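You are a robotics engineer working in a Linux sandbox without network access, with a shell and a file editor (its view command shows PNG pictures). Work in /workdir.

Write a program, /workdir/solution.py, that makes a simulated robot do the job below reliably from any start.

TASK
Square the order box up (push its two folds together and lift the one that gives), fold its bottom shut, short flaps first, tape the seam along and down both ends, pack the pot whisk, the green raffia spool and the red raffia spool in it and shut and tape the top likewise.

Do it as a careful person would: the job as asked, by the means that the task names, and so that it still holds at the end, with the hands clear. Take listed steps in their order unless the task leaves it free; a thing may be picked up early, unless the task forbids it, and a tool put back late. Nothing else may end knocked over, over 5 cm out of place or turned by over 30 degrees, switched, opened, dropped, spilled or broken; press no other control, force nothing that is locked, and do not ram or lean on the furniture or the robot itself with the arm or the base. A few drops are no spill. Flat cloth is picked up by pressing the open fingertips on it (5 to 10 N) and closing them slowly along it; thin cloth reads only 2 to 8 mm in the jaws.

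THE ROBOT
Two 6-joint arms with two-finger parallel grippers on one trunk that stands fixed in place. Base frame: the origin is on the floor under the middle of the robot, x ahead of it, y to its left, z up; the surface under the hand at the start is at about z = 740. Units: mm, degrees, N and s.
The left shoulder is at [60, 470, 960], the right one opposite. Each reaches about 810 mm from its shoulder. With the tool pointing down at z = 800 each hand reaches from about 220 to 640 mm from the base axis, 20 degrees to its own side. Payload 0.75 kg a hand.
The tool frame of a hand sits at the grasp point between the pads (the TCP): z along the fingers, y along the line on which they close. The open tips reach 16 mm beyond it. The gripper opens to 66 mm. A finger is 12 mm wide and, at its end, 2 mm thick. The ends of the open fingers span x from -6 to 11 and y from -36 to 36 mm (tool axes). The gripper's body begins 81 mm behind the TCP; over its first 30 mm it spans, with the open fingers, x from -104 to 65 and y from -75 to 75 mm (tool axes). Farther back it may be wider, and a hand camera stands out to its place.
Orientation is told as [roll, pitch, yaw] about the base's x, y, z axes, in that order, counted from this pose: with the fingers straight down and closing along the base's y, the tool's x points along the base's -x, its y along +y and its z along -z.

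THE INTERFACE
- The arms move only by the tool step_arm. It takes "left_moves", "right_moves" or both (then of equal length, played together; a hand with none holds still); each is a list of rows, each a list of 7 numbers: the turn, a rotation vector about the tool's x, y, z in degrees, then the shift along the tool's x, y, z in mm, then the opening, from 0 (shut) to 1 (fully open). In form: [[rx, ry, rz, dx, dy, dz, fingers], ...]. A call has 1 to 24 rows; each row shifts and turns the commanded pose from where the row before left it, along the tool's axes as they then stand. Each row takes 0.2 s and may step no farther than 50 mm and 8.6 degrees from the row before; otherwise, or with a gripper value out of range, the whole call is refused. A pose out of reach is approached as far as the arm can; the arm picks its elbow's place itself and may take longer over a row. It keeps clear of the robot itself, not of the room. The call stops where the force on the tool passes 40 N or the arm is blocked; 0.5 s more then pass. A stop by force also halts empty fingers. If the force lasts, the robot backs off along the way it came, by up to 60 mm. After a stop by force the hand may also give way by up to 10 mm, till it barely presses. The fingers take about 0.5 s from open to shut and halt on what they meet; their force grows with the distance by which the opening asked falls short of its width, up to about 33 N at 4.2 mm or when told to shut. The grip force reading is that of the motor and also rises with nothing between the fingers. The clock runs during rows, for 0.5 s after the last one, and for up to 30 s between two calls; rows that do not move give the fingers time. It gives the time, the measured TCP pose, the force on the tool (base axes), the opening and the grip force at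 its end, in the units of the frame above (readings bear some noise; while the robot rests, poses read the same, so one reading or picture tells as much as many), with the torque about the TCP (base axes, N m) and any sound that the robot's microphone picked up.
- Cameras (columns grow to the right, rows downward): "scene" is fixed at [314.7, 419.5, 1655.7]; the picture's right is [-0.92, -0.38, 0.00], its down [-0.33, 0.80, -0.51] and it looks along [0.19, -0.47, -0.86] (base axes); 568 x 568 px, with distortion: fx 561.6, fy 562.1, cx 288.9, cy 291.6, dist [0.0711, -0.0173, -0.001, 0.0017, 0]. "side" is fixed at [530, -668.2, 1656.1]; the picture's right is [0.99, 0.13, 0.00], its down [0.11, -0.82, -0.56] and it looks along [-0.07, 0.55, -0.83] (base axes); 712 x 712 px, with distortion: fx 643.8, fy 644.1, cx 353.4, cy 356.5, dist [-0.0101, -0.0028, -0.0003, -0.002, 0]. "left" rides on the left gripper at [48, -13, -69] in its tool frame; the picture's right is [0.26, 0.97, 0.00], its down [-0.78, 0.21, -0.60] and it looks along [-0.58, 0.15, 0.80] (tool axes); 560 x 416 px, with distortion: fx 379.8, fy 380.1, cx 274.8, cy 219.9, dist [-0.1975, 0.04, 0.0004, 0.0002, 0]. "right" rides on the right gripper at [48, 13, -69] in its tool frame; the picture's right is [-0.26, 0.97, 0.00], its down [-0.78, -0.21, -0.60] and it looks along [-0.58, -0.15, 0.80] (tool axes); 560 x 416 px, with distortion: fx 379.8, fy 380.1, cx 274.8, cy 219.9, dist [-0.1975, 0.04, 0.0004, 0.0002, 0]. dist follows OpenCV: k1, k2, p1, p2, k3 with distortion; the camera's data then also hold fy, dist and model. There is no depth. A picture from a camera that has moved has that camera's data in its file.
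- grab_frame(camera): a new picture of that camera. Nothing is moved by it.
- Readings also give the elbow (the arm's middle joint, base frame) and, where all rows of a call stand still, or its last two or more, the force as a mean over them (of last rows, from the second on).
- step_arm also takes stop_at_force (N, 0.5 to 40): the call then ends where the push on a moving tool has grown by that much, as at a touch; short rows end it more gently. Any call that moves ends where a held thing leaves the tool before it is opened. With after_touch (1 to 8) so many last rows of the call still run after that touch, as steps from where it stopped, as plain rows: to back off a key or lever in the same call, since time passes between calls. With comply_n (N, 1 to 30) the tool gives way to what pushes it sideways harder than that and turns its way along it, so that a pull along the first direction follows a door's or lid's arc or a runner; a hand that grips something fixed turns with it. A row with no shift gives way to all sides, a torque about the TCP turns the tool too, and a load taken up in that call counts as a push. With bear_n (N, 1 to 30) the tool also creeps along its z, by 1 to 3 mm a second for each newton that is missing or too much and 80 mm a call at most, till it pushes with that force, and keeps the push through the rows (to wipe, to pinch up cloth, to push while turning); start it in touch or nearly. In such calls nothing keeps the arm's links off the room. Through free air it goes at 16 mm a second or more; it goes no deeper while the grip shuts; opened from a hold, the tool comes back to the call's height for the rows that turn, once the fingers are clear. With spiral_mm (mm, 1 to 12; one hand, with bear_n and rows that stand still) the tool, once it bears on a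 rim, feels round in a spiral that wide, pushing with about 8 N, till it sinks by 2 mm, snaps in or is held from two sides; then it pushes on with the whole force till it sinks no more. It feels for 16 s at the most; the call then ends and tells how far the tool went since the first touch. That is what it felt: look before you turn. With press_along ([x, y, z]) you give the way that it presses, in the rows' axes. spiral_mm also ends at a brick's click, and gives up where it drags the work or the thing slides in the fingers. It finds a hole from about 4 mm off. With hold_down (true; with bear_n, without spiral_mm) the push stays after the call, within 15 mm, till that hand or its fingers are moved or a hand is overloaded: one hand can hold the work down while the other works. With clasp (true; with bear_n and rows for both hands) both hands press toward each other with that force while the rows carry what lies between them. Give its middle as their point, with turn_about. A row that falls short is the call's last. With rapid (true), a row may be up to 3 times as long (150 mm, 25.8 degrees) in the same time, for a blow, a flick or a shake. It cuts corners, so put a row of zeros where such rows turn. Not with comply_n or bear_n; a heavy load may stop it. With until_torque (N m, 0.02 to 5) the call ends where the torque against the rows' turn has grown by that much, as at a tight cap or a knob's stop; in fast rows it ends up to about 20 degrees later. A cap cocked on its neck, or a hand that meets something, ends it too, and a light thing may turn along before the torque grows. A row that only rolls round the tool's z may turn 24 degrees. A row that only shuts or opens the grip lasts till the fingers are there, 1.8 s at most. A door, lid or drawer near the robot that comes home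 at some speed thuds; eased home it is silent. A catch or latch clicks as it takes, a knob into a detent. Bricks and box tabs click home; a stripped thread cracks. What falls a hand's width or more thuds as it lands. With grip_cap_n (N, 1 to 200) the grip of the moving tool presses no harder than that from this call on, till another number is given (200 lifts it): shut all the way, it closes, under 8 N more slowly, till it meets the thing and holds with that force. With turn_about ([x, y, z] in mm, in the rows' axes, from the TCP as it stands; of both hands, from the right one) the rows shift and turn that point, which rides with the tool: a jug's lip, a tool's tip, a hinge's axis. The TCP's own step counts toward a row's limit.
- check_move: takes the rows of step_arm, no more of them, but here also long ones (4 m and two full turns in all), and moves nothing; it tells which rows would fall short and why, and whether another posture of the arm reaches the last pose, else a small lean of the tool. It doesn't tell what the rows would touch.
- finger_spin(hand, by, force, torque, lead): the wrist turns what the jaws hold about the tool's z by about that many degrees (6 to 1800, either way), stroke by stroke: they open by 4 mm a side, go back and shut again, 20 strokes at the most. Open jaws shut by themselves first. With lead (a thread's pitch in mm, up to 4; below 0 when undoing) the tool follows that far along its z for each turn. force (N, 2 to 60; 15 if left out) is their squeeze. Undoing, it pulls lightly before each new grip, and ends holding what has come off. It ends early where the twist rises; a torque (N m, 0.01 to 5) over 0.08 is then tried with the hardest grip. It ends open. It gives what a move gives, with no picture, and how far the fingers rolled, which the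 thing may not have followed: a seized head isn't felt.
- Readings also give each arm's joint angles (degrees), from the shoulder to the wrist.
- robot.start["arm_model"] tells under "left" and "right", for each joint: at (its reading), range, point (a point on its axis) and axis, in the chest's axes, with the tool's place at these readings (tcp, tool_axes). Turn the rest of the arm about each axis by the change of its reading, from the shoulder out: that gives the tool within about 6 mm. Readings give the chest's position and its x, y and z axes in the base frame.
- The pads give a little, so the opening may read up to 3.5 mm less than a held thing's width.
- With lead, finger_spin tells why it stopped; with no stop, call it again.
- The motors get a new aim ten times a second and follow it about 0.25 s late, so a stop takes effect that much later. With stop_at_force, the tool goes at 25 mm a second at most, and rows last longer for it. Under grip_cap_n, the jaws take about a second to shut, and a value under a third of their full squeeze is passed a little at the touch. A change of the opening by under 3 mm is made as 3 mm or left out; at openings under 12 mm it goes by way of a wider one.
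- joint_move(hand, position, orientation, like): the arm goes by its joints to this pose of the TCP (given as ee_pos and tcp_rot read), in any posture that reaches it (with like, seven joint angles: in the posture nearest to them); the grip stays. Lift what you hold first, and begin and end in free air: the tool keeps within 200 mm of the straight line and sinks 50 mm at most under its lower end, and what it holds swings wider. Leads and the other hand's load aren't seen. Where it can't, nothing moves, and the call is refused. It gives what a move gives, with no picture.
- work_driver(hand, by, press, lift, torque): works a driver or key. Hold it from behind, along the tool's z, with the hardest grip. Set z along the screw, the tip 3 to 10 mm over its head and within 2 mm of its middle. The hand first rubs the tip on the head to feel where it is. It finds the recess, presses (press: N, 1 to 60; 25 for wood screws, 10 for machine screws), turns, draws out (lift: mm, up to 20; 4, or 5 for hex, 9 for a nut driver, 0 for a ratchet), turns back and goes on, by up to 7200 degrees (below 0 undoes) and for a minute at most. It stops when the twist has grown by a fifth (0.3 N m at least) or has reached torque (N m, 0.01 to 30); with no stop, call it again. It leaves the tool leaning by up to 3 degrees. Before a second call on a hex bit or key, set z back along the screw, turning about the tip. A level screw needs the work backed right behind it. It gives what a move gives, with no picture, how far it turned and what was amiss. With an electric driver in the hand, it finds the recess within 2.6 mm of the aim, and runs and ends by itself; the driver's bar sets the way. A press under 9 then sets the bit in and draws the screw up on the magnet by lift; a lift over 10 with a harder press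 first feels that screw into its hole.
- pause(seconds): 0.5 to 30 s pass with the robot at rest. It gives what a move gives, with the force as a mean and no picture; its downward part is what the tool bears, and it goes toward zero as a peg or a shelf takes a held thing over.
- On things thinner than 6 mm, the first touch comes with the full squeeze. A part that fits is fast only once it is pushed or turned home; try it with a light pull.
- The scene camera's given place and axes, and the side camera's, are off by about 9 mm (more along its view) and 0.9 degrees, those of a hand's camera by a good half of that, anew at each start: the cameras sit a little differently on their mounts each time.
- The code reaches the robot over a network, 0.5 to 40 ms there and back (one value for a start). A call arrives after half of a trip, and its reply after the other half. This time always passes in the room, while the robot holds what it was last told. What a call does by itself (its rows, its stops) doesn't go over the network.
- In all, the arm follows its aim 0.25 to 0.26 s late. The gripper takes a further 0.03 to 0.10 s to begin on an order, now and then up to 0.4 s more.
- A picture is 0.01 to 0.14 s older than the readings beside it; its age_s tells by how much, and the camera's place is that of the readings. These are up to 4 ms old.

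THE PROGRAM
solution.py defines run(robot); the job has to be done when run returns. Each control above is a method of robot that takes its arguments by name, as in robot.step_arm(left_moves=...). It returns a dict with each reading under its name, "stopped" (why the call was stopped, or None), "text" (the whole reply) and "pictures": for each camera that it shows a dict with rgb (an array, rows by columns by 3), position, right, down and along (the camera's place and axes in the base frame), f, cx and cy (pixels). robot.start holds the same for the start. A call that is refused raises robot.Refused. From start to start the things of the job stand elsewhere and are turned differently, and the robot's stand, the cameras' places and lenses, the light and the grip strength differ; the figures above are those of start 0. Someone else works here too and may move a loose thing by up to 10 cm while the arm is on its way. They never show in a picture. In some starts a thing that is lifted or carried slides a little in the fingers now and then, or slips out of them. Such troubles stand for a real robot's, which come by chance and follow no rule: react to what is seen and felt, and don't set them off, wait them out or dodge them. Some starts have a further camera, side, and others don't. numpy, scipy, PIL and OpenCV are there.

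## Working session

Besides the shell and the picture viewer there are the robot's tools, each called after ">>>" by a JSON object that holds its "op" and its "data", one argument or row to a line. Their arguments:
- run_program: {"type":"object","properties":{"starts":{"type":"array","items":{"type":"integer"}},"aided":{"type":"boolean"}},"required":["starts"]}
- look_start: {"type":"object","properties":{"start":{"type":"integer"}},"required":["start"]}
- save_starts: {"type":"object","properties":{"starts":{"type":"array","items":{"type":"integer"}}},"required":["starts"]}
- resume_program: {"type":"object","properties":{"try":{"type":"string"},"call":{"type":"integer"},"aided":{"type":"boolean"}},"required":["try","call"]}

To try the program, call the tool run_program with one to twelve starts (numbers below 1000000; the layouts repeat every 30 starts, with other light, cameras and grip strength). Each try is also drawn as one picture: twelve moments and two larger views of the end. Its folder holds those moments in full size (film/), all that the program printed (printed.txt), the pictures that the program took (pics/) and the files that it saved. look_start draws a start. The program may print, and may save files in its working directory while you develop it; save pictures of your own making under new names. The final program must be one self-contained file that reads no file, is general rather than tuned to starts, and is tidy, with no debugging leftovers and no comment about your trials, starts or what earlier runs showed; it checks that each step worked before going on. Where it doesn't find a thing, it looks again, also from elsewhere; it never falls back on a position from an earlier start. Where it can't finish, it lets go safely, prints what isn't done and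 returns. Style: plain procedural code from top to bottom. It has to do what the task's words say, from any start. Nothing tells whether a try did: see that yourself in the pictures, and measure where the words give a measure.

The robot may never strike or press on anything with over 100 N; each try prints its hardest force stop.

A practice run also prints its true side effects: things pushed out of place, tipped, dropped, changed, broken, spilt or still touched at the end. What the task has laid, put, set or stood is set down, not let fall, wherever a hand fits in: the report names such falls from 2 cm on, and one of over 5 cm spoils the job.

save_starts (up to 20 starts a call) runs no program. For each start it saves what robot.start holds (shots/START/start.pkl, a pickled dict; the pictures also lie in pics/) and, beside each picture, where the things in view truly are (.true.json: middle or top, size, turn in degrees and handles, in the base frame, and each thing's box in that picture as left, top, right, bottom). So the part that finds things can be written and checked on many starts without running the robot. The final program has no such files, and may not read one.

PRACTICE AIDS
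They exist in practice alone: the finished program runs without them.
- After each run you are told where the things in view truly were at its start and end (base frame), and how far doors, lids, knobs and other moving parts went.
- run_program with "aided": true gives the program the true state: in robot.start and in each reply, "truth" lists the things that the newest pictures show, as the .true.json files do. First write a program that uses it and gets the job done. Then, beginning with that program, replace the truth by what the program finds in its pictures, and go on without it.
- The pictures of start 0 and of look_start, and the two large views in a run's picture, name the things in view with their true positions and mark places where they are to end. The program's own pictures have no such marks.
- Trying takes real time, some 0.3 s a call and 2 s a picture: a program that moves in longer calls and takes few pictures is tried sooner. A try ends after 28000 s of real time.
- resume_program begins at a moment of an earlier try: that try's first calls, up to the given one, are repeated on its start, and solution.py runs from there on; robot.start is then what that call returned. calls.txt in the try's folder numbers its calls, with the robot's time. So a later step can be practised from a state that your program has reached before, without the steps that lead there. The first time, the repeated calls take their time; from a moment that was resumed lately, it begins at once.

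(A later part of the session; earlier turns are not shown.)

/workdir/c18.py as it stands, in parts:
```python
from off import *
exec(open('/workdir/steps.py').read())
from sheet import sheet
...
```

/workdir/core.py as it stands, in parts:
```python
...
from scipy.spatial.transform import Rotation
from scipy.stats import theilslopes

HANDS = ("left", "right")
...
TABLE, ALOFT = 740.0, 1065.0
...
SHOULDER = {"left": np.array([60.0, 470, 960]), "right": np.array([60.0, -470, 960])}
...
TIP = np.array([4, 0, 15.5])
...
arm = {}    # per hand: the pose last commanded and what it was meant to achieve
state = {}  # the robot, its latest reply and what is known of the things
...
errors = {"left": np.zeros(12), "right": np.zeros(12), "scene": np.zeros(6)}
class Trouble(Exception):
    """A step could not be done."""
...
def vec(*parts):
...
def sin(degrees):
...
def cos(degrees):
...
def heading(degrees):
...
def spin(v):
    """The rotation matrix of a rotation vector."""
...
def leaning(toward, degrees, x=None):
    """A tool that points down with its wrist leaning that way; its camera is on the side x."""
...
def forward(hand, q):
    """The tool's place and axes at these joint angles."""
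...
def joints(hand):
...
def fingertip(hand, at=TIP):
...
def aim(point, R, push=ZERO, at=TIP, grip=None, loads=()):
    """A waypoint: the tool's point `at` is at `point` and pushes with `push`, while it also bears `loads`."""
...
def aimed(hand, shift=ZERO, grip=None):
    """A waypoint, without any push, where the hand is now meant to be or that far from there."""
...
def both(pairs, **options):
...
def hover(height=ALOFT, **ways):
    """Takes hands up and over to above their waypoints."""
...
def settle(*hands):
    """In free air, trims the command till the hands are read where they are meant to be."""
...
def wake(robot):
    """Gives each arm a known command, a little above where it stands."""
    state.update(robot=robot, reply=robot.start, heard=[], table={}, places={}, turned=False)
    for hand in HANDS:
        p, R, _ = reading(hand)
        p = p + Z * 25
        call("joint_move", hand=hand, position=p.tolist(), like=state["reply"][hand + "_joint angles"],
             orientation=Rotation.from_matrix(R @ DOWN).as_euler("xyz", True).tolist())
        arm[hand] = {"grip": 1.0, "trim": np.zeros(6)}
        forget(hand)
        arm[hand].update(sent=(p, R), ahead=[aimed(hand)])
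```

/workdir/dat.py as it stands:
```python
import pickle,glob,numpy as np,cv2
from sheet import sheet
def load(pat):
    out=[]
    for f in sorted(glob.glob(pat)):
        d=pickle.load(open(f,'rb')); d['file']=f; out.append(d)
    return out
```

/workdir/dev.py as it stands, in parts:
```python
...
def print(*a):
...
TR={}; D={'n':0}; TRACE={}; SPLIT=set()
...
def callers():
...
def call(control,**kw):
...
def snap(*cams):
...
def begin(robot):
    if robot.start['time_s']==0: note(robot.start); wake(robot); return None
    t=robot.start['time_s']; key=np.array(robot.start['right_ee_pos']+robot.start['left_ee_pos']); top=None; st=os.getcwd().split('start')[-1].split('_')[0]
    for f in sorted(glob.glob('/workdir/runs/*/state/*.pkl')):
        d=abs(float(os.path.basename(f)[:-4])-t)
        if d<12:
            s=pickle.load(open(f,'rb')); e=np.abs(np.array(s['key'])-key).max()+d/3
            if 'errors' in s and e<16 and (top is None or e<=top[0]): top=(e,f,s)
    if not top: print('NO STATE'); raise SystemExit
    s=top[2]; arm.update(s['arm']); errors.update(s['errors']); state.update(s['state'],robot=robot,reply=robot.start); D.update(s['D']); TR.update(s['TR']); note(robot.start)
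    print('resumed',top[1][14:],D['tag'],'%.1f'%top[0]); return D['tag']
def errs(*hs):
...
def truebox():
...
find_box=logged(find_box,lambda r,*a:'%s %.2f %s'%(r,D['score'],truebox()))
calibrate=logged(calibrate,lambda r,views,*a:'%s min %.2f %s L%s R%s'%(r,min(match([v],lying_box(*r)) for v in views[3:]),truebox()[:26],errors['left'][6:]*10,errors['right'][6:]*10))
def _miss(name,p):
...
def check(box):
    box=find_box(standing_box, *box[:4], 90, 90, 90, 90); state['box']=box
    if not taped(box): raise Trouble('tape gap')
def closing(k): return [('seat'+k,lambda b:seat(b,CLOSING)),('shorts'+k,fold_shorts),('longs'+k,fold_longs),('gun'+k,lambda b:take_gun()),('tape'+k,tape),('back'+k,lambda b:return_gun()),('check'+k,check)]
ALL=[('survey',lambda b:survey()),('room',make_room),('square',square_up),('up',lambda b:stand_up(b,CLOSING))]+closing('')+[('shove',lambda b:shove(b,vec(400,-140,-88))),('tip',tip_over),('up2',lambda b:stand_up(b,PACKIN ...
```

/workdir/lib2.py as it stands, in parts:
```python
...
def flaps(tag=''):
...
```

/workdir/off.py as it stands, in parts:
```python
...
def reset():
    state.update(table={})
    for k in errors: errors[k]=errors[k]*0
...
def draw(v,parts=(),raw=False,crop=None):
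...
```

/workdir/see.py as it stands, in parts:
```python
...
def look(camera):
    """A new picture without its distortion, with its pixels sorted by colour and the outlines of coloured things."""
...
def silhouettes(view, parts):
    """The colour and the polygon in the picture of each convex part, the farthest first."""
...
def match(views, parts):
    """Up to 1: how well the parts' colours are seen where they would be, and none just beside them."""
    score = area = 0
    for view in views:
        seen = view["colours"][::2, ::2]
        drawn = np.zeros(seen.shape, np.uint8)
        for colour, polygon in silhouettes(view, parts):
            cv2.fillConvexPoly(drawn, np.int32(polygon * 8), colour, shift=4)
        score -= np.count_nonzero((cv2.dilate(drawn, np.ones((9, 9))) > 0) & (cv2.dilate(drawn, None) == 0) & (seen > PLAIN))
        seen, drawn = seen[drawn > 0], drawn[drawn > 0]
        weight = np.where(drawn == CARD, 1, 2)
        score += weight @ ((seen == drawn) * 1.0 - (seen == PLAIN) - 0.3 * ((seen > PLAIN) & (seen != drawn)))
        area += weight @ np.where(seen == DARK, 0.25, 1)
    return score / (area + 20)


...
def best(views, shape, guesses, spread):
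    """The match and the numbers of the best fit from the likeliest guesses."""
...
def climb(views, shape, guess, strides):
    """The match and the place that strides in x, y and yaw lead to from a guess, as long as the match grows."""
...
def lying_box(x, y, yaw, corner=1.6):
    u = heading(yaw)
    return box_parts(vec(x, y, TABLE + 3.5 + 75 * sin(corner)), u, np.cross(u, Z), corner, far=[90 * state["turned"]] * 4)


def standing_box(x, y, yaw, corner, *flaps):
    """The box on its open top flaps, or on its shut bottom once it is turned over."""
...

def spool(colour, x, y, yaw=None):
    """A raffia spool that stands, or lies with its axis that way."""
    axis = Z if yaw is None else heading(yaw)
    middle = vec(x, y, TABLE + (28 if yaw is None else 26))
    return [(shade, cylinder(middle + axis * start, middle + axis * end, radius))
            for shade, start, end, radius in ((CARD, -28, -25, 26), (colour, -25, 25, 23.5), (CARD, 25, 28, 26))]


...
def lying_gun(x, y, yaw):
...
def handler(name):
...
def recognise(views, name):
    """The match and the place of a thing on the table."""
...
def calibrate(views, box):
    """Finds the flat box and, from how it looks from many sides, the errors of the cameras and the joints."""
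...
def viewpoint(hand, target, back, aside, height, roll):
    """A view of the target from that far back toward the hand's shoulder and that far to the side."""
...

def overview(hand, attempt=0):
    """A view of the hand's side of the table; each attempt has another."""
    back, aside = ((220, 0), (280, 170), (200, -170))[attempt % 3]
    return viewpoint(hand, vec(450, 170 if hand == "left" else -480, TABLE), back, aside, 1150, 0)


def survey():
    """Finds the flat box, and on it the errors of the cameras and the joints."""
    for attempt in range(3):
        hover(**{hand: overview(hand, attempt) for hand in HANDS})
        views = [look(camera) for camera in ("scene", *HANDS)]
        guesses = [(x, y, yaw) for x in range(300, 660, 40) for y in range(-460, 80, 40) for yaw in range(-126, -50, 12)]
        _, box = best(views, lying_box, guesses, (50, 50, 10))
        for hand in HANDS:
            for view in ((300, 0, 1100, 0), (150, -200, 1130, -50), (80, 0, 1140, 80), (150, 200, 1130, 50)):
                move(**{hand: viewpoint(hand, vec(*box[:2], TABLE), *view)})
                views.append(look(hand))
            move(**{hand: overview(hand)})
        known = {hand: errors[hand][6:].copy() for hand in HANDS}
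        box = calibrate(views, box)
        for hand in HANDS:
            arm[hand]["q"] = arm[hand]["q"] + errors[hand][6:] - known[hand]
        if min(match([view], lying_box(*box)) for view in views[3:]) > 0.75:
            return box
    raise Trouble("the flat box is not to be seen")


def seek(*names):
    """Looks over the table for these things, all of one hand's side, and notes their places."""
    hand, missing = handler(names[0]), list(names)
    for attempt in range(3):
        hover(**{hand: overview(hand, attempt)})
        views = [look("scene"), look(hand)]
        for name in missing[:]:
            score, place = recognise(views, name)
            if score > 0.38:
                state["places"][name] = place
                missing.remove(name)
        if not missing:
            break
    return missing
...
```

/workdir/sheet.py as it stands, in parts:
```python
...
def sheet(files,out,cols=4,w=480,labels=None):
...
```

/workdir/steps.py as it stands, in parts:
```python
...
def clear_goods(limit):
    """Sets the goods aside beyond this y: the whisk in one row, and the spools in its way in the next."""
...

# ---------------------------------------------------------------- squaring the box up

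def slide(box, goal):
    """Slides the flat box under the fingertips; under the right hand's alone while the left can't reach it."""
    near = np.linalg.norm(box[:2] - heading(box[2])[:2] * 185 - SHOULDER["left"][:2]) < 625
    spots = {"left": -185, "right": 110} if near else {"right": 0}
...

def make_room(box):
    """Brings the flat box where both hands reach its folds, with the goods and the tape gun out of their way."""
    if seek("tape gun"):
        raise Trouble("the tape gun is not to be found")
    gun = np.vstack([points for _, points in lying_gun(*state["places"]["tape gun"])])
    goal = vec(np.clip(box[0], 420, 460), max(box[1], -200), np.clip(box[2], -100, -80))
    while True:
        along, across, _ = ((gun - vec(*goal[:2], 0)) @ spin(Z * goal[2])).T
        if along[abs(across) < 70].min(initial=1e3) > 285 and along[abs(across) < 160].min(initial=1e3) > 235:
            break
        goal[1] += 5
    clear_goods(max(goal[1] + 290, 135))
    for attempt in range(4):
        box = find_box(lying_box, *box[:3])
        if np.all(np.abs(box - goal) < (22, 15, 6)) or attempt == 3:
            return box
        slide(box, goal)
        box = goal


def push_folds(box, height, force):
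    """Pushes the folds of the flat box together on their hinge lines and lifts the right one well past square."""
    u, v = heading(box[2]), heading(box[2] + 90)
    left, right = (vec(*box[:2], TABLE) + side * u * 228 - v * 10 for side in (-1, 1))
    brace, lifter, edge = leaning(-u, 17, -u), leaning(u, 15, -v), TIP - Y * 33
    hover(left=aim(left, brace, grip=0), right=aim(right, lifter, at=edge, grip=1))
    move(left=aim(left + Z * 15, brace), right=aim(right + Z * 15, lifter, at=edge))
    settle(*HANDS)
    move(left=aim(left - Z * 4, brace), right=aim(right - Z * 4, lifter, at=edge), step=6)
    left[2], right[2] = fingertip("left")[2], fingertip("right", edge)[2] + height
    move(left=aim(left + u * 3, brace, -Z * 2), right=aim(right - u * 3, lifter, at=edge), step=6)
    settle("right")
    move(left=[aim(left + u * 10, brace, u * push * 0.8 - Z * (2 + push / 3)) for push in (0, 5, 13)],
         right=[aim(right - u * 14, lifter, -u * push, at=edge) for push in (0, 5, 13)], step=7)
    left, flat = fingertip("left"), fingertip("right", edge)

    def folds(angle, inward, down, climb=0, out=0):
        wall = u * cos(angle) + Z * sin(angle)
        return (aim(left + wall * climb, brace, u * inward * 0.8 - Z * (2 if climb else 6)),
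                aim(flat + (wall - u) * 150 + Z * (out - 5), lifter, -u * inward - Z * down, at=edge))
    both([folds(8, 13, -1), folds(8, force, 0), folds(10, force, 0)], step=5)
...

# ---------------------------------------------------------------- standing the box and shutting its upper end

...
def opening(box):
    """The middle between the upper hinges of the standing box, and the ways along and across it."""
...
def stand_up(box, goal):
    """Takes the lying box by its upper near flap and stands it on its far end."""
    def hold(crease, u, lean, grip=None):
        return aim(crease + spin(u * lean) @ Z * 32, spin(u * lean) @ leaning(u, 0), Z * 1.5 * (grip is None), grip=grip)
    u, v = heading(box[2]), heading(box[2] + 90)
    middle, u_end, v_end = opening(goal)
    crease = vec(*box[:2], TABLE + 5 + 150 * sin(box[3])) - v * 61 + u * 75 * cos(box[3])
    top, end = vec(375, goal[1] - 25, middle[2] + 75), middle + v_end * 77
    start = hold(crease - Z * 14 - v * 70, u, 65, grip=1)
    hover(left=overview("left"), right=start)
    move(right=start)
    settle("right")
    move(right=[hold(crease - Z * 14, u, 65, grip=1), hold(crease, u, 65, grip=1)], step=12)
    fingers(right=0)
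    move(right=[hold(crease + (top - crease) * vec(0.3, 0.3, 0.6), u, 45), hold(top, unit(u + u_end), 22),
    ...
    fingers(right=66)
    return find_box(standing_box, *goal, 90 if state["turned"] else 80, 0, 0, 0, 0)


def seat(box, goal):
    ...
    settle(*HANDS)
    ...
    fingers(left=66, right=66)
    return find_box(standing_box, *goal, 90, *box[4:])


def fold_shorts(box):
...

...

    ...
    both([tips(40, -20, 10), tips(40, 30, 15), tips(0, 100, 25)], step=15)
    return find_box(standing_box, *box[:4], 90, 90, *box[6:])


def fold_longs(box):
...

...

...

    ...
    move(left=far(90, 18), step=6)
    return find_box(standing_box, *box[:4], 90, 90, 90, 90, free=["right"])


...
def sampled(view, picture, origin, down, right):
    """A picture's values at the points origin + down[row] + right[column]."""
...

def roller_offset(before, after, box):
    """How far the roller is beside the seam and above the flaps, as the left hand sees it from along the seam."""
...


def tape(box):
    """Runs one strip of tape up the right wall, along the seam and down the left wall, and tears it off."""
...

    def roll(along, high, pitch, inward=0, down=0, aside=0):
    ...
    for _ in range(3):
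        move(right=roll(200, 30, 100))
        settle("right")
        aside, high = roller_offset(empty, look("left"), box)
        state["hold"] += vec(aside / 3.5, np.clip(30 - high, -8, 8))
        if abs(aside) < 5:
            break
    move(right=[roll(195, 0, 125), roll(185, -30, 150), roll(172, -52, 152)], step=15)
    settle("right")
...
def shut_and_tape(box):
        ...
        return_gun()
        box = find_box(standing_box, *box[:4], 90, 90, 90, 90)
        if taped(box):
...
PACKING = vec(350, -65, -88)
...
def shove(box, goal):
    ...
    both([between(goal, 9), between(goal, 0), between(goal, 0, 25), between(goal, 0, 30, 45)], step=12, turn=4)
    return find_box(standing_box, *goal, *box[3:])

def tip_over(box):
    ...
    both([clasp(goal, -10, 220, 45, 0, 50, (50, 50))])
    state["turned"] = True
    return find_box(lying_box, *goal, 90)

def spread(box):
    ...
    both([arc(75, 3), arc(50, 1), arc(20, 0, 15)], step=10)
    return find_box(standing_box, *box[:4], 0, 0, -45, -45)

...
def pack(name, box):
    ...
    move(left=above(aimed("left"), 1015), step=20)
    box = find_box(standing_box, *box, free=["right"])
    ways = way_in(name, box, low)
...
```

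View /workdir/v/a.png

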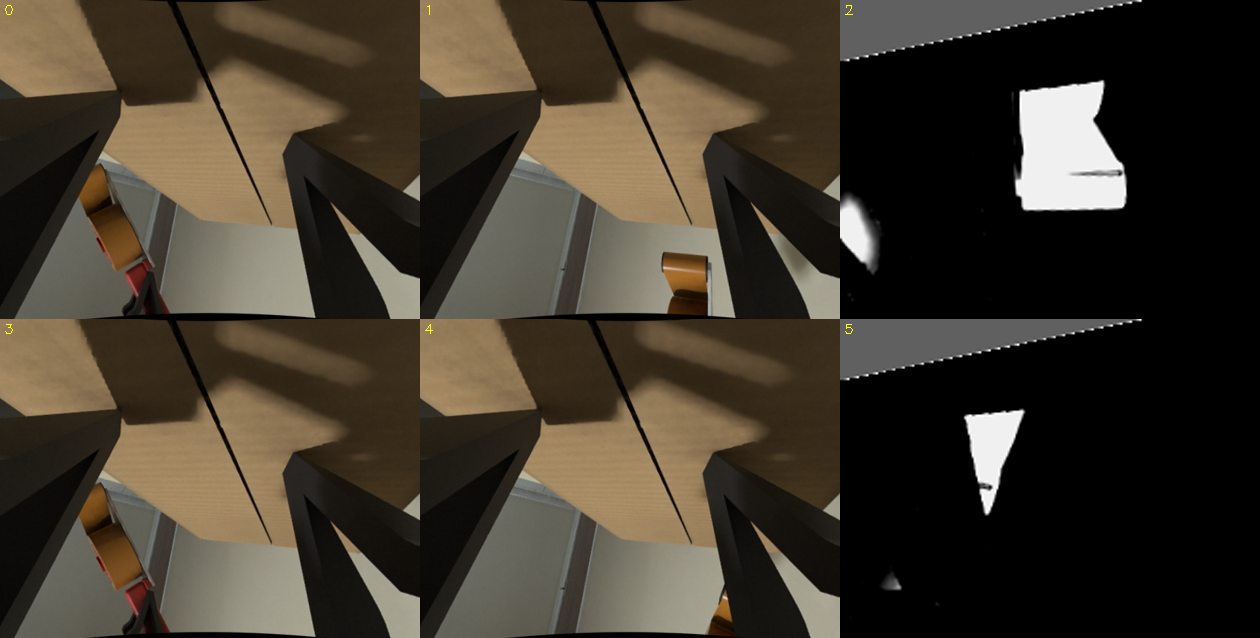

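```bash
cd /workdir && cat >> c18.py <<'E'
along=np.arange(-60,140,1); across=np.arange(-110,110)
top = sampled(a, a["light"], middle + Z * 3, np.outer(along, u), np.outer(across, v))
t=top[50:180:4,85:135]; print(across[85:135][np.argmin(t - ndimage.median_filter(t, (1, 15)), axis=1)], box, errors['left'])
sheet([cv2.cvtColor(np.uint8(np.clip((top[::-1,::-1]+3)*80,0,255)),cv2.COLOR_GRAY2BGR),draw(b,standing_box(*box),True)],'v/a.png',2,420)
E
python3 c18.py
```

```text
(np.float64(-66.28571428571428), np.int64(29))
None
[-1  0  0  0  0  0  0  0  0  0  0  0  0  0  0  0 23 24 23 23 23 24 24 24 24 24 24 24 24 24 24 24 24] [ 387.8 -142.6  -49.6   88.2   90.    90.    90.    93.6] [ 0.5  0.9 -4.2  0.5  0.2  0.  -0.8 -0.2 -0.   3.7 -0.8 -4.7]
```

View /workdir/v/a.png

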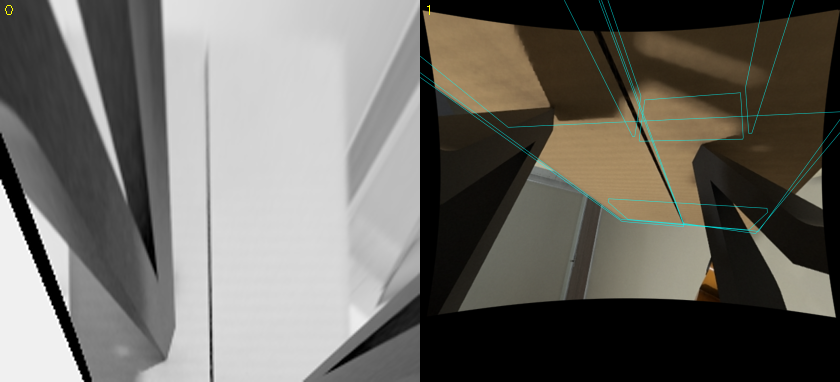

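```bash
cd /workdir
cp see.py old/see_072.py; cp steps.py old/steps_072.py; python3 - <<'E'
s=open('see.py').read()
def rep(a,b):
    global s
    assert s.count(a)==1,(s.count(a),a); s=s.replace(a,b)
rep('''        for colour, polygon in silhouettes(view, parts):
            cv2.fillConvexPoly(drawn, np.int32(polygon * 8), colour, shift=4)
''','''        polygons = silhouettes(view, parts)
        for colour, polygon in polygons:
            cv2.fillConvexPoly(drawn, np.int32(polygon * 8), colour, shift=4)
''') if 0 else None
rep('corner, far=[90 * state["turned"]] * 4)','corner, far=[90 * state["taped"]] * 4)')
rep('''def spool(colour''','''def any_box(*numbers):
    return standing_box(*numbers) if len(numbers) > 4 else lying_box(*numbers)


def spool(colour''')
i=s.index('def overview(')
s=s[:i]+'''def overview(hand, attempt=0):
    """A view of the hand's side of the table; each attempt has another."""
    back, aside = ((220, 0), (280, 170), (200, -170))[attempt % 3]
    y = (170 if hand == "left" else -480) + (0, 180, -180)[attempt // 3]
    return viewpoint(hand, vec(450, y, TABLE), back, aside, 1150, 0)


def survey():
    """Finds the flat box, and on it the errors of the cameras and the joints."""
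    for attempt in range(3):
        hover(**{hand: overview(hand, attempt) for hand in HANDS})
        views, close = [look(camera) for camera in ("scene", *HANDS)], []
        guesses = [(x, y, yaw) for x in range(300, 660, 40) for y in range(-460, 80, 40) for yaw in range(-126, -50, 12)]
        _, box = best(views, lying_box, guesses, (50, 50, 10))
        for hand in HANDS:
            for view in ((300, 0, 1100, 0), (150, -200, 1130, -50), (80, 0, 1140, 80), (150, 200, 1130, 50)):
                move(**{hand: viewpoint(hand, vec(*box[:2], TABLE), *view)})
                close.append(look(hand))
                views += [look("scene")] if view[1] else []
            move(**{hand: overview(hand)})
        known = {hand: errors[hand][6:].copy() for hand in HANDS}
        box = calibrate(views + close, box)
        for hand in HANDS:
            arm[hand]["q"] = arm[hand]["q"] + errors[hand][6:] - known[hand]
        if min(match([view], lying_box(*box)) for view in close) > 0.75:
            return np.r_[box, 0]
    raise Trouble("the flat box is not to be seen")


def seek(*names, attempts=9):
    """Looks over the table for these things, all of one hand's side, and notes their places. Returns the missing."""
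    hand, missing, views = handler(names[0]), list(names), []
    for attempt in range(attempts):
        hover(**{hand: overview(hand, attempt)})
        views = views[-1:] + [look(hand)]
        for name in missing[:]:
            score, place = recognise(views, name)
            if score > (0.45 if attempt else 0.6):
                state["places"][name] = place
                missing.remove(name)
        if not missing:
            break
    return missing


def find_box(*guesses, free=HANDS):
    """Looks at the box, which should be about as in one of the guesses, and most likely as in the first.

    A guess holds the box's x, y and yaw, the angle of its corner and, if it stands, those of its upper flaps."""
    target = any_box(*guesses[0])[0][1].mean(axis=0)
    for back, aside, enough in ((330, 0, 0.78), (270, 170, 0.72), (270, -170, 0.66)):
        hover(**{hand: viewpoint(hand, target, back, aside, 1150, 0) for hand in free})
        views = [look(camera) for camera in ("scene", *free)]
        for span in ([0], range(-3, 4)):
            shifts = [vec(x * 35, y * 35, yaw * 10) for x in span for y in span for yaw in span]
            score, box = best(views, any_box, [(*(guess[:3] + shift), *guess[3:]) for guess in guesses for shift in shifts],
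                              (30, 30, 10, 12, 20, 20, 20, 20))
            if score > enough:
                return box
    raise Trouble("the box does not look as it should")
'''
open('see.py','w').write(s)
s=open('core.py').read(); rep('places={}, turned=False)','places={}, taped=False, turned=False)'); open('core.py','w').write(s)

s=open('steps.py').read()
i=s.index('def make_room('); j=s.index('# ---------------------------------------------------------------- standing the box')
s=s[:i]+'''def make_room(box):
    """Brings the flat box where both hands reach its folds, with the goods and the tape gun out of their way."""
    if seek("tape gun"):
        raise Trouble("the tape gun is not to be found")
    gun = np.vstack([points for _, points in lying_gun(*state["places"]["tape gun"])])
    goal = vec(np.clip(box[0], 420, 460), max(box[1], -200), np.clip(box[2], -100, -80), 0)
    while True:
        along, across, _ = ((gun - vec(*goal[:2], 0)) @ spin(Z * goal[2])).T
        if along[abs(across) < 70].min(initial=1e3) > 290 and along[abs(across) < 160].min(initial=1e3) > 250:
            break
        goal[1] += 5
    clear_goods(max(goal[1] + 290, 135))
    for attempt in range(4):
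        box = find_box(box)
        if np.all(np.abs(box - goal)[:3] < (22, 15, 6)) or attempt == 3:
            return box
        slide(box[:3], goal[:3])
        box = goal


def push_folds(box, height, force):
    """Pushes the folds together on their hinge lines and, if the right one gives, lifts it well past square."""
    u, v, flat = heading(box[2]), heading(box[2] + 90), box[3] < FLAT
    left, right = (vec(*box[:2], TABLE) + side * u * (153 + 75 * cos(box[3])) - v * 10 for side in (-1, 1))
    brace, lifter, edge = leaning(-u, 17, -u), leaning(u, 15, -v), TIP - Y * 33
    right[2] += 0 if flat else 150 * sin(box[3])
    hover(left=aim(left, brace, grip=0), right=aim(right, lifter, at=edge, grip=1))
    move(left=aim(left + Z * 15, brace), right=aim(right + Z * 15, lifter, at=edge))
    settle(*HANDS)
    move(left=aim(left - Z * 4, brace, -Z * 2), right=aim(right - Z * 4, lifter, -Z * 5 * flat, at=edge), step=6)
    left[2], level = fingertip("left")[2], fingertip("right", edge)[2] + height
    for _ in range(10 * flat):
        miss = level - fingertip("right", edge)[2]
        if abs(miss) < 0.6:
            break
        right[2] += miss * 0.5
        move(right=aim(right, lifter, at=edge), step=6)
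    move(left=aim(left + u * 34, brace, u * 2 - Z * 2), step=7)
    pushes = (5, 13) if flat else (2, 4)
    move(left=[aim(left + u * 30, brace, u * push * 0.8 - Z * (2 + push / 3)) for push in pushes],
         right=[aim(right - u * 2, lifter, -u * push, at=edge) for push in pushes], step=7)
    left, right = fingertip("left"), fingertip("right", edge)
    span, hinge = np.linalg.norm(right - left), right - (u * 150 + Z * 5 if flat else (u * cos(box[3]) + Z * sin(box[3])) * 150)

    def folds(angle, inward, down, climb=0, out=0):
        wall = u * cos(angle) + Z * sin(angle)
        return (aim(left + wall * climb, brace, u * inward * 0.8 - Z * (2 if climb else 6)),
                aim(hinge + wall * 150 + Z * out, lifter, -u * inward - Z * down, at=edge))
    if flat:
        if span < 405:
            return
        both([folds(8, 13, -1), folds(8, force, 0), folds(10, force, 0)], step=5)
        call("pause", seconds=0.5)
        both([folds(20, force - 3, 2), folds(34, 13, 2)], step=7)
        shortened = span - np.linalg.norm(fingertip("right", edge) - fingertip("left"))
        if shortened < 9:
            both([folds(4, 10, 0), folds(2, 0, 0)], step=10)
            move(left=aimed("left", Z * 10 - u * 12), right=aimed("right", u * 12))
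        if not 9 <= shortened < 45:
            return
    stages = ((34, 12, 2), (42, 11, 2, 20), (52, 10, 3, 38), (66, 8, 4, 38), (80, 6, 7, 38), (93, 4, 10, 38))
    both([folds(*stage) for stage in stages if stage[0] > box[3]], step=8)
    move(left=[aimed("left", Z * 5 - u * 20), aimed("left", Z * 170 - u * 70)])
    move(right=[folds(*stage)[1] for stage in ((103, 2, 10), (115, 1, 8), (130, 0, 7), (137, 0, 7))], step=8)
    call("pause", seconds=6)
    move(right=[folds(angle, 0, 0, out=out)[1] for angle, out in ((125, 8), (105, 14), (90, 25), (90, 70))], step=12)


def square_up(box):
    """The fold gives only to a push near its hinge line, so each new try is at another height."""
    for height, force in ((8, 22), (6.5, 23), (9.5, 23), (7.2, 25), (5, 25), (8.7, 25), (10.5, 25)):
        box = make_room(box) if box[3] < FLAT else box
        push_folds(box, height, force)
        fold = box[:2] - heading(box[2])[:2] * (75 * cos(box[3]) - 15)
        box = find_box(*[(*(fold + heading(box[2])[:2] * 75 * cos(corner)), box[2], corner) for corner in (90, 65, 40, 18, 2)])
        if box[3] > 82:
            return box
    raise Trouble("the folds do not give")


'''+s[j:]
rep('''# ---------------------------------------------------------------- squaring the box up
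''','''# ---------------------------------------------------------------- squaring the box up

FLAT = 7  # a box with a smaller corner angle counts as flat

''')
rep('return find_box(standing_box, *goal, 90 if state["turned"] else 80, 0, 0, 0, 0)','return find_box((*goal, 90 if state["turned"] else 80, 0, 0, 0, 0), box)')
rep('return find_box(standing_box, *goal, 90, *box[4:])','return find_box((*goal, 90, *box[4:]))')
rep('return find_box(standing_box, *box[:4], 90, 90, *box[6:])','return find_box(*[(*box[:4], left, right, *box[6:]) for left in (90, 30) for right in (90, 30)])')
rep('return find_box(standing_box, *box[:4], 90, 90, 90, 90, free=["right"])','return find_box(*[(*box[:4], 90, 90, front, back) for front in (90, 20) for back in (90, 20)], free=["right"])')
rep('box = find_box(standing_box, *box[:4], 90, 90, 90, 90)','box = find_box((*box[:4], 90, 90, 90, 90))')
rep('return find_box(standing_box, *goal, *box[3:])','return find_box((*goal, *box[3:]), box)')
rep('''    state["turned"] = True
    return find_box(lying_box, *goal, 90)''','''    return find_box((*goal, 90), box)''')
rep('return find_box(standing_box, *box[:4], 0, 0, -45, -45)','return find_box(*[(*box[:4], 0, 0, front, back) for front in (-45, 0) for back in (-45, 0)])')
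rep('box = find_box(standing_box, *box, free=["right"])','box = find_box(box, free=["right"])')
i=s.index('def roller_offset('); j=s.index('def tape(')
s=s[:i]+'''def seam_offset(view, box):
    """How far to the side the seam, a thin dark line, would pass the roller. 0 if tape hides it."""
    middle, u, v = opening(box)
    along = np.arange(-10, 120, 4)
    top = sampled(view, view["light"], middle + Z * 3, np.outer(along, u), np.outer(np.arange(-30, 31), v))
    groove = np.clip(np.minimum(top[:, :-10], top[:, 10:]) - top[:, 5:-5], 0, 0.15)
    lines = [(start, slope) for start in range(-16, 17) for slope in np.linspace(-0.07, 0.07, 15)]
    votes = [groove[range(len(along)), np.int32(25.5 + start + slope * along)].mean() for start, slope in lines]
    return lines[np.argmax(votes)] @ vec(1, 200) if max(votes) > 0.06 else 0


def roller_offset(before, after, box):
    """How far the roller is beside the seam and above the flaps, as the left hand sees it from along the seam."""
    middle, u, v = opening(box)
    across, high = np.arange(-130, 70), np.arange(-30, 130)
    change = np.clip(np.abs(after["shades"] - before["shades"]).sum(axis=2), 0.2, 0.5)
    nose = np.zeros((48, 80), np.float32)
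    nose[12:, 14:66] = 1
    scores = cv2.matchTemplate(sampled(after, change, middle + u * 200, np.outer(high, Z), np.outer(across, v)),
                               nose, cv2.TM_CCOEFF_NORMED)
    _, score, _, (column, row) = cv2.minMaxLoc(scores)
    if score < 0.5:
        raise Trouble("the gun's roller is not to be seen")
    return across[column + 39] - seam_offset(before, box), high[row + 12] + 9


'''+s[j:]
rep('''        move(right=roll(200, 30, 100))
        settle("right")
        aside, high = roller_offset(empty, look("left"), box)
        state["hold"] += vec(aside / 3.5, np.clip(30 - high, -8, 8))
        if abs(aside) < 5:
            break
''','''        move(right=roll(200, 30, 100, aside=-25))
        settle("right")
        aside, high = vec(25, 0) + roller_offset(empty, look("left"), box)
        state["hold"] += vec(aside / 3.5, np.clip(30 - high, -8, 8))
        if abs(aside) < 5:
            break
''')
open('steps.py','w').write(s)
s=open('core.py').read(); rep('from scipy.stats import theilslopes\n',''); open('core.py','w').write(s)
s=open('dev.py').read()
rep("state.update(s['state'],robot=robot,reply=robot.start);","state.update(s['state'],robot=robot,reply=robot.start); state.setdefault('taped',state['turned']); state['box']=np.r_[state['box'],0] if len(state['box'])==3 else state['box'];")
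rep("box=find_box(standing_box, *box[:4], 90, 90, 90, 90); state['box']=box","box=find_box((*box[:4], 90, 90, 90, 90)); state['box']=box; state['taped']=True")
rep("('up2',lambda b:stand_up(b,PACKING))","('up2',lambda b:state.update(turned=True) or stand_up(b,PACKING))")
rep("for v in views[3:])","for v in views[-8:])")
open('dev.py','w').write(s)
E
sed -i "s/state.update(table={})/state.update(table={},taped=False)/" off.py
cat > e2.py <<'E'
def run(robot):
    begin(robot); box=state['box']
    def t():
        L,R=fingertip('left'),fingertip('right',TIP-Y*33); D['r']=D.get('r','')+' [%.0f z%.1f]'%(np.linalg.norm(R-L),R[2])
    global move
    m=move
    def move(*a,**k):
        m(*a,**k)
        if callers()[1:2] and callers()[1][0]=='push_folds' or callers()[0][0]=='push_folds': t()
    for h in (13,11.5,10,8.5):
        D['r']=''; push_folds(box,h,22); print('h',h,D['r'])
        fold = box[:2] - heading(box[2])[:2] * (75 * cos(box[3]) - 15)
        box = find_box(*[(*(fold + heading(box[2])[:2] * 75 * cos(corner)), box[2], corner) for corner in (90, 65, 40, 18, 2)])
        if box[3]>FLAT: break
        if box[1]<-75: slide(box[:3],vec(455,-40,-85)); box=find_box((455,-40,-85,0))
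E
./mk see.py steps.py dev.py e2.py
```

```text
(no output)
```

>>> {"op": "resume_program", "data": {
  "try": "071_start1",
  "call": 84,
  "aided": true
}}

```text
start 1: the program crashed; ended at 318 s after 103 calls; force stops 2, the hardest at 40 N; side effects: order box is still touched; order box back is still touched; order box left is still touched; picture: runs/073_start1/film.png
truly, at the start (base frame, mm): order box middle [440.0, 24.0, 742.0], turned -73.0 degrees; pot whisk middle [502.0, 256.0, 764.0], turned -90.0 degrees; order box inside top [388.0, 9.0, 818.0], turned -73.0 degrees; green raffia spool middle [316.0, 254.0, 768.0], turned 142.0 degrees; red raffia spool middle [427.0, 340.0, 768.0], turned 110.0 degrees; order box front bottom flap middle [345.0, -4.0, 742.0], turned to 0.0 degrees (shut 90.0, open 0.0); order box left bottom flap middle [331.0, 57.0, 748.0], turned to 0.0 degrees (shut 90.0, open 0.0); order box back bottom flap middle [388.0, -148.0, 751.0], turned to 0.0 degrees (shut 90.0, open 0.0); order box left wall middle [422.0, 84.0, 748.0], turned to 2.0 degrees (shut 90.0, open 0.0); order box right bottom flap middle [410.0, -207.0, 744.0], turned to -0.0 degrees (shut 90.0, open 0.0); order box back wall middle [483.0, -119.0, 751.0], turned to 178.0 degrees (shut 90.0, open 0.0); order box left top flap middle [513.0, 112.0, 748.0], turned to 0.0 degrees (shut 90.0, open 0.0); order box right wall middle [501.0, -179.0, 744.0], turned to 2.0 degrees (shut 90.0, open 0.0); order box front top flap middle [534.0, 53.0, 742.0], turned to 0.0 degrees (shut 90.0, open 0.0); order box back top flap middle [578.0, -91.0, 751.0], turned to 0.0 degrees (shut 90.0, open 0.0)
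truly, at the end (base frame, mm): order box middle [461.0, -1.0, 745.0], turned -82.0 degrees; pot whisk middle [461.0, 280.0, 765.0], turned -89.0 degrees; order box inside top [406.0, -7.0, 822.0], turned -82.0 degrees; green raffia spool middle [343.0, 377.0, 768.0], turned 142.0 degrees; red raffia spool middle [423.0, 345.0, 768.0], turned 114.0 degrees; order box right wall middle [492.0, -211.0, 757.0], turned to 5.0 degrees (shut 90.0, open 0.0); order box left wall middle [451.0, 61.0, 754.0], turned to 5.0 degrees (shut 90.0, open 0.0); order box right bottom flap middle [398.0, -225.0, 757.0], turned to 0.0 degrees (shut 90.0, open 0.0); order box back wall middle [482.0, -149.0, 766.0], turned to 175.0 degrees (shut 90.0, open 0.0); order box right top flap middle [586.0, -197.0, 757.0], turned to 0.0 degrees (shut 90.0, open 0.0); order box left bottom flap middle [358.0, 47.0, 754.0], turned to 0.0 degrees (shut 90.0, open 0.0); order box left top flap middle [545.0, 75.0, 754.0], turned to 0.0 degrees (shut 90.0, open 0.0); order box back bottom flap middle [385.0, -163.0, 766.0], turned to 0.0 degrees (shut 90.0, open 0.0); order box back top flap middle [580.0, -134.0, 766.0], turned to 0.0 degrees (shut 90.0, open 0.0); order box front bottom flap middle [363.0, -16.0, 745.0], turned to 0.1 degrees (shut 90.0, open 0.0); order box front top flap middle [558.0, 13.0, 745.0], turned to 0.1 degrees (shut 90.0, open 0.0)
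truly, parts that move: order box front bottom flap turns from 90 (shut) to 0 (open) degrees: 0 at the start, 0 to 0.1 on the way, 0.1 at the end; order box left bottom flap turns from 90 (shut) to 0 (open) degrees: 0 at the start, 0 to 0 on the way, 0 at the end; order box back bottom flap turns from 90 (shut) to 0 (open) degrees: 0 at the start, 0 to 0 on the way, 0 at the end; order box left wall turns from 90 (shut) to 0 (open) degrees: 2 at the start, 2 to 8.8 on the way, 5 at the end; order box right bottom flap turns from 90 (shut) to 0 (open) degrees: -0 at the start, -0 to -0 on the way, 0 at the end; order box back wall turns from 90 (shut) to 0 (open) degrees: 178 at the start, 171.2 to 178 on the way, 175 at the end; order box left top flap turns from 90 (shut) to 0 (open) degrees: 0 at the start, 0 to 0 on the way, 0 at the end; order box right wall turns from 90 (shut) to 0 (open) degrees: 2 at the start, 2 to 8.8 on the way, 5 at the end
Traceback (most recent call last):
  File "solution.py", line 1382, in run
    D['r']=''; push_folds(box,h,22); print('h',h,D['r'])
               ~~~~~~~~~~^^^^^^^^^^
  File "solution.py", line 867, in push_folds
    both([folds(8, 13, -1), folds(8, force, 0), folds(10, force, 0)], step=5)
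    ~~~~^^^^^^^^^^^^^^^^^^^^^^^^^^^^^^^^^^^^^^^^^^^^^^^^^^^^^^^^^^^^^^^^^^^^^
  File "solution.py", line 287, in both
    move(left=[pair[0] for pair in pairs], right=[pair[1] for pair in pairs], **options)
    ~~~~^^^^^^^^^^^^^^^^^^^^^^^^^^^^^^^^^^^^^^^^^^^^^^^^^^^^^^^^^^^^^^^^^^^^^^^^^^^^^^^^
  File "solution.py", line 1379, in move
    m(*a,**k)
    ~^^^^^^^^
  File "solution.py", line 1316, in wrapped
    _move(step,turn,**ways)
    ~~~~~^^^^^^^^^^^^^^^^^^
  File "solution.py", line 283, in move
    raise Trouble("an arm is blocked")
<run_path>.Trouble: an arm is blocked
```

```bash
cd /workdir && ./L 330
```

```text
073_start1
resumed 071_start1/state/137.5.pkl room 1.1
h 13  [458 z1056.2] [459 z747.4] [453 z740.0] [453 z748.1] [453 z749.5] [453 z751.6] [453 z753.5] [418 z754.1] [364 z756.5]
#99 find_box [460 -88 -76 2] 0.91 T[467 -87 746] yaw -76 wz 0 th 2 bot 0 0 0 0 top 0 0 0 0
#109 find_box [460 -53 -82 2] 0.89 T[466 -51 746] yaw -82 wz 0 th 2 bot 0 0 0 0 top 0 0 0 0
   #124 push_folds:853 stopped in row 3 (left hand): the force on the tool passed its limit at 40 N ;
h 11.5  [457 z1069.9] [452 z761.1] [456 z738.7] [456 z739.3] [456 z745.1] [457 z747.6] [457 z748.0] [457 z748.3] [457 z750.9] [457 z751.1] [457 z751.3] [457 z751.4] [457 z751.4] [416 z760.0] [365 z763.4]
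#130 find_box [458 -65 -80 2] 0.91 T[465 -63 746] yaw -80 wz 0 th 2 bot 0 0 0 0 top 0 0 0 0
   #147 push_folds:853 stopped in row 4 (left hand): the force on the tool passed its limit at 40 N ;
   #150 push_folds:867 stopped in row 13 (right hand): the arm was blocked (hand on something outside);
h 10  [459 z1072.7] [453 z764.5] [456 z738.6] [457 z742.9] [457 z745.4] [457 z746.5] [457 z749.9] [457 z750.0] [457 z750.1] [457 z750.1] [457 z750.1] [456 z749.9] [457 z748.2] [432 z749.0] [431 z749.1] [323 z772.8] [341 z828.7]
#158 find_box [468 -103 -75 2] 0.90 T[475 -101 746] yaw -75 wz 0 th 2 bot 0 0 0 0 top 0 0 0 0
#168 find_box [462 -57 -82 2] 0.89 T[468 -55 746] yaw -82 wz 0 th 2 bot 0 0 0 0 top 0 0 0 0
   #182 push_folds:867 stopped in row 12 (right hand): the arm was blocked (hand on something outside);
   #184 push_folds:867 stopped in row 8 (right hand): the arm was blocked (hand on something outside);
   #187 push_folds:867 stopped in row 4 (right hand): the arm was blocked (hand on something outside);
```

```bash
cd /workdir
python3 - <<'E'
s=open('steps.py').read()
def rep(a,b):
    global s
    assert s.count(a)==1,(s.count(a),a); s=s.replace(a,b)
rep('goal = vec(np.clip(box[0], 420, 460), max(box[1], -200), np.clip(box[2], -100, -80), 0)','goal = vec(425, max(box[1], -180), -93, 0)')
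rep('< (22, 15, 6))','< (13, 15, 3.5))')
i=s.index('    move(left=aim(left + u * 34'); j=s.index('    left, right = fingertip("left"), fingertip("right", edge)')
s=s[:i]+'''    radius = (right - SHOULDER["right"]) * (X + Y)
    swing = spin(Z * np.degrees(30 / (np.cross(radius, Z) @ u)))  # the first joint alone turns, so the height stays
    right += swing @ radius - radius
    pushes = (0, 5, 13) if flat else (0, 2, 4)
    move(left=[aim(left, brace, u * push * 0.8 - Z * (2 + push / 3)) for push in pushes],
         right=[aim(right, swing @ lifter, -u * push, at=edge) for push in pushes], step=7)
'''+s[j:]
rep('''        both([folds(8, 13, -1), folds(8, force, 0), folds(10, force, 0)], step=5)
        call("pause", seconds=0.5)
''','''        both([folds(8, 13, -1)], step=5)
        for push in range(14, force + 1, 2):
            both([folds(8, push, 0)], step=5)
            call("pause", seconds=1)
            probe(push)
            if np.linalg.norm(fingertip("right", edge) - fingertip("left")) < span - 12:
                break
''')
rep('both([folds(20, force - 3, 2), folds(34, 13, 2)], step=7)','both([folds(20, push - 2, 2), folds(34, 13, 2)], step=7)')
open('steps.py','w').write(s)
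s=open('dev.py').read()
s+='''
def probe(push):
    snap('right'); L,R=fingertip('left'),fingertip('right',TIP-Y*33); print('  push',push,'span %.1f zL %.1f zR %.1f'%(np.linalg.norm(R-L),L[2],R[2]),[TR[k]['now'] for k in('right wall','back wall') if k in TR],errs())
'''
open('dev.py','w').write(s)
E
cat > e2.py <<'E'
def run(robot):
    TRACE['push_folds']=lambda:D.update(r=D.get('r','')+' [%.0f %.1f]'%(np.linalg.norm(fingertip('left')-fingertip('right',TIP-Y*33)),fingertip('right',TIP-Y*33)[2]))
    global print
    p=print
    def print(*a):
        if not str(a[0]).startswith(' push_folds'): p(*a)
    stages(robot,ALL,'square'); print(D['r'])
E
sed -i 's/for height, force in ((8, 22), (6.5, 23), (9.5, 23), (7.2, 25), (5, 25), (8.7, 25), (10.5, 25)):/for height, force in ((8.5, 26), (7, 26), (10, 26)):/' steps.py
./mk see.py steps.py dev.py e2.py
```

```text
(no output)
```

>>> {"op": "resume_program", "data": {
  "try": "071_start1",
  "call": 84,
  "aided": true
}}

```text
start 1: the program ran to its end; ended at 276 s after 76 calls; force stops 0; side effects: none; picture: runs/074_start1/film.png
truly, at the start (base frame, mm): order box middle [440.0, 24.0, 742.0], turned -73.0 degrees; pot whisk middle [502.0, 256.0, 764.0], turned -90.0 degrees; order box inside top [388.0, 9.0, 818.0], turned -73.0 degrees; green raffia spool middle [316.0, 254.0, 768.0], turned 142.0 degrees; red raffia spool middle [427.0, 340.0, 768.0], turned 110.0 degrees; order box front bottom flap middle [345.0, -4.0, 742.0], turned to 0.0 degrees (shut 90.0, open 0.0); order box left bottom flap middle [331.0, 57.0, 748.0], turned to 0.0 degrees (shut 90.0, open 0.0); order box back bottom flap middle [388.0, -148.0, 751.0], turned to 0.0 degrees (shut 90.0, open 0.0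); order box left wall middle [422.0, 84.0, 748.0], turned to 2.0 degrees (shut 90.0, open 0.0); order box right bottom flap middle [410.0, -207.0, 744.0], turned to -0.0 degrees (shut 90.0, open 0.0); order box back wall middle [483.0, -119.0, 751.0], turned to 178.0 degrees (shut 90.0, open 0.0); order box left top flap middle [513.0, 112.0, 748.0], turned to 0.0 degrees (shut 90.0, open 0.0); order box right wall middle [501.0, -179.0, 744.0], turned to 2.0 degrees (shut 90.0, open 0.0); order box front top flap middle [534.0, 53.0, 742.0], turned to 0.0 degrees (shut 90.0, open 0.0); order box back top flap middle [578.0, -91.0, 751.0], turned to 0.0 degrees (shut 90.0, open 0.0)
truly, at the end (base frame, mm): order box middle [441.0, 149.0, 742.0], turned -98.0 degrees; pot whisk middle [467.0, 340.0, 764.0], turned -97.0 degrees; order box inside top [387.0, 157.0, 818.0], turned -98.0 degrees; green raffia spool middle [341.0, 402.0, 768.0], turned 146.0 degrees; red raffia spool middle [432.0, 392.0, 768.0], turned 110.0 degrees; order box back bottom flap middle [343.0, 166.0, 895.0], turned to 0.0 degrees (shut 90.0, open 0.0); order box back wall middle [441.0, 151.0, 895.0], turned to 89.3 degrees (shut 90.0, open 0.0); order box left bottom flap middle [367.0, 301.0, 819.0], turned to 0.8 degrees (shut 90.0, open 0.0); order box right bottom flap middle [327.0, 26.0, 819.0], turned to 0.1 degrees (shut 90.0, open 0.0); order box left wall middle [461.0, 288.0, 819.0], turned to 90.7 degrees (shut 90.0, open 0.0); order box right wall middle [421.0, 12.0, 819.0], turned to 90.7 degrees (shut 90.0, open 0.0); order box back top flap middle [539.0, 137.0, 895.0], turned to 0.1 degrees (shut 90.0, open 0.0); order box front bottom flap middle [343.0, 164.0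, 742.0], turned to 0.5 degrees (shut 90.0, open 0.0); order box right top flap middle [515.0, -1.0, 819.0], turned to 0.0 degrees (shut 90.0, open 0.0); order box left top flap middle [555.0, 274.0, 819.0], turned to 0.7 degrees (shut 90.0, open 0.0); order box front top flap middle [538.0, 135.0, 742.0], turned to 0.1 degrees (shut 90.0, open 0.0)
truly, parts that move: order box front bottom flap turns from 90 (shut) to 0 (open) degrees: 0 at the start, 0 to 0.5 on the way, 0.5 at the end; order box left bottom flap turns from 90 (shut) to 0 (open) degrees: 0 at the start, 0 to 0.8 on the way, 0.8 at the end; order box back bottom flap turns from 90 (shut) to 0 (open) degrees: 0 at the start, 0 to 0 on the way, 0 at the end; order box left wall turns from 90 (shut) to 0 (open) degrees: 2 at the start, 2 to 135 on the way, 90.7 at the end; order box right bottom flap turns from 90 (shut) to 0 (open) degrees: -0 at the start, -0 to 0.1 on the way, 0.1 at the end; order box back wall turns from 90 (shut) to 0 (open) degrees: 178 at the start, 45 to 178 on the way, 89.3 at the end; order box left top flap turns from 90 (shut) to 0 (open) degrees: 0 at the start, 0 to 0.7 on the way, 0.7 at the end; order box right wall turns from 90 (shut) to 0 (open) degrees: 2 at the start, 2 to 135 on the way, 90.7 at the end
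```

```bash
cd /workdir && ./L 500
```

```text
074_start1
resumed 071_start1/state/137.5.pkl room 1.1
#86 recognise tape  0.39 [612 -442 128] err [53 -31]
#94 find_box [457 -52 -80 2] 0.90 T[463 -50 746] yaw -80 wz 0 th 2 bot 0 0 0 0 top 0 0 0 0
#104 find_box [430 -55 -92 2] 0.90 T[436 -54 746] yaw -92 wz 0 th 2 bot 0 0 0 0 top 0 0 0 0
  push 14 span 431.8 zL 739.9 zR 762.5 [7.6, 172.4] l e[-1 1 0] F[4 9 0] w0 q[33 37 99 24 38 -78] | r e[-3 1 -1] F[9 -9 -7] w66 q[30 26 111 22 36 15]
  push 16 span 431.5 zL 739.8 zR 762.7 [7.7, 172.3] l e[-1 1 -0] F[8 10 1] w0 q[33 37 99 24 38 -78] | r e[-4 2 -1] F[8 -10 -4] w66 q[30 26 111 22 37 15]
  push 18 span 431.3 zL 739.9 zR 763.1 [7.8, 172.2] l e[-1 1 0] F[6 12 0] w0 q[33 37 99 24 38 -78] | r e[-4 2 -1] F[7 -13 -5] w66 q[30 26 112 22 36 15]
  push 20 span 431.6 zL 739.9 zR 763.2 [7.9, 172.1] l e[-1 1 0] F[6 13 2] w0 q[33 37 99 24 38 -78] | r e[-4 2 -1] F[7 -14 -5] w66 q[30 26 112 22 36 15]
  push 22 span 431.4 zL 739.9 zR 763.2 [7.9, 172.1] l e[-1 1 0] F[7 14 2] w0 q[33 37 99 24 38 -78] | r e[-4 2 -1] F[9 -14 -5] w66 q[30 26 112 22 36 15]
  push 24 span 430.8 zL 739.9 zR 763.3 [8.0, 172.0] l e[-1 2 0] F[1 18 2] w0 q[33 37 99 24 38 -78] | r e[-5 3 -0] F[8 -16 -3] w66 q[30 26 112 22 36 14]
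  push 26 span 430.8 zL 739.9 zR 763.7 [8.2, 171.8] l e[-1 2 0] F[2 20 3] w0 q[33 37 99 24 38 -78] | r e[-5 3 0] F[2 -22 -3] w66 q[30 26 112 22 36 15]
#146 find_box [429 38 -95 24] 0.90 T[435 40 775] yaw -95 wz 0 th 25 bot 0 0 0 0 top 0 0 0 0
#160 find_box [435 148 -98 91] 0.88 T[441 150 819] yaw -98 wz 0 th 91 bot 0 0 0 0 top 0 0 0 0
== square call 160 t 275.7
 [460 1057.6] [460 750.1] [457 739.2] [457 743.5] [457 746.3] [457 746.4] [457 747.8] [433 747.8] [432 762.2] [432 762.3] [431 762.7] [431 762.8] [431 763.0] [431 763.0] [431 763.3] [431 763.5] [416 827.8] [362 877.1] [351 881.6] [275 835.9] [356 958.9] [446 1065.7] [448 816.9] [446 796.2] [422 796.6] [311 878.7] [353 878.3] [275 828.8] [355 950.9]
```

```bash
cd /workdir && cat > e2.py <<'E'
def run(robot):
    def t():
        if fingertip('right',TIP-Y*33)[2]>800 and fingertip('right')[2]<1000 or D.get('on'):
            D['on']=1; snap('scene'); L,R=fingertip('left'),fingertip('right',TIP-Y*33); p('span %.0f'%np.linalg.norm(R-L),L,R,truebox()[:40],errs())
    TRACE['push_folds']=t; SPLIT.add('push_folds')
    global print,probe
    p=print; probe=lambda f:0
    def print(*a):
        if not str(a[0]).startswith(' push_folds'): p(*a)
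    begin(robot); box=find_box(vec(430,-55,-92,2)); push_folds(box,8.5,16)
E
./mk see.py steps.py dev.py e2.py; ls runs/074_start1/state; sed -n 100,106p runs/074_start1/calls.txt; sed -i 's/begin(robot); box=find_box(vec(430,-55,-92,2));/begin(robot); box=make_room(state["box"]); mark("room");/' e2.py;  ./mk see.py steps.py dev.py e2.py
```

```text
275.7.pkl
100 168.7 s step_arm
101 169.8 s step_arm
102 169.8 s grab_frame
103 169.9 s grab_frame
104 170.0 s grab_frame
105 173.0 s step_arm
106 175.8 s step_arm
```

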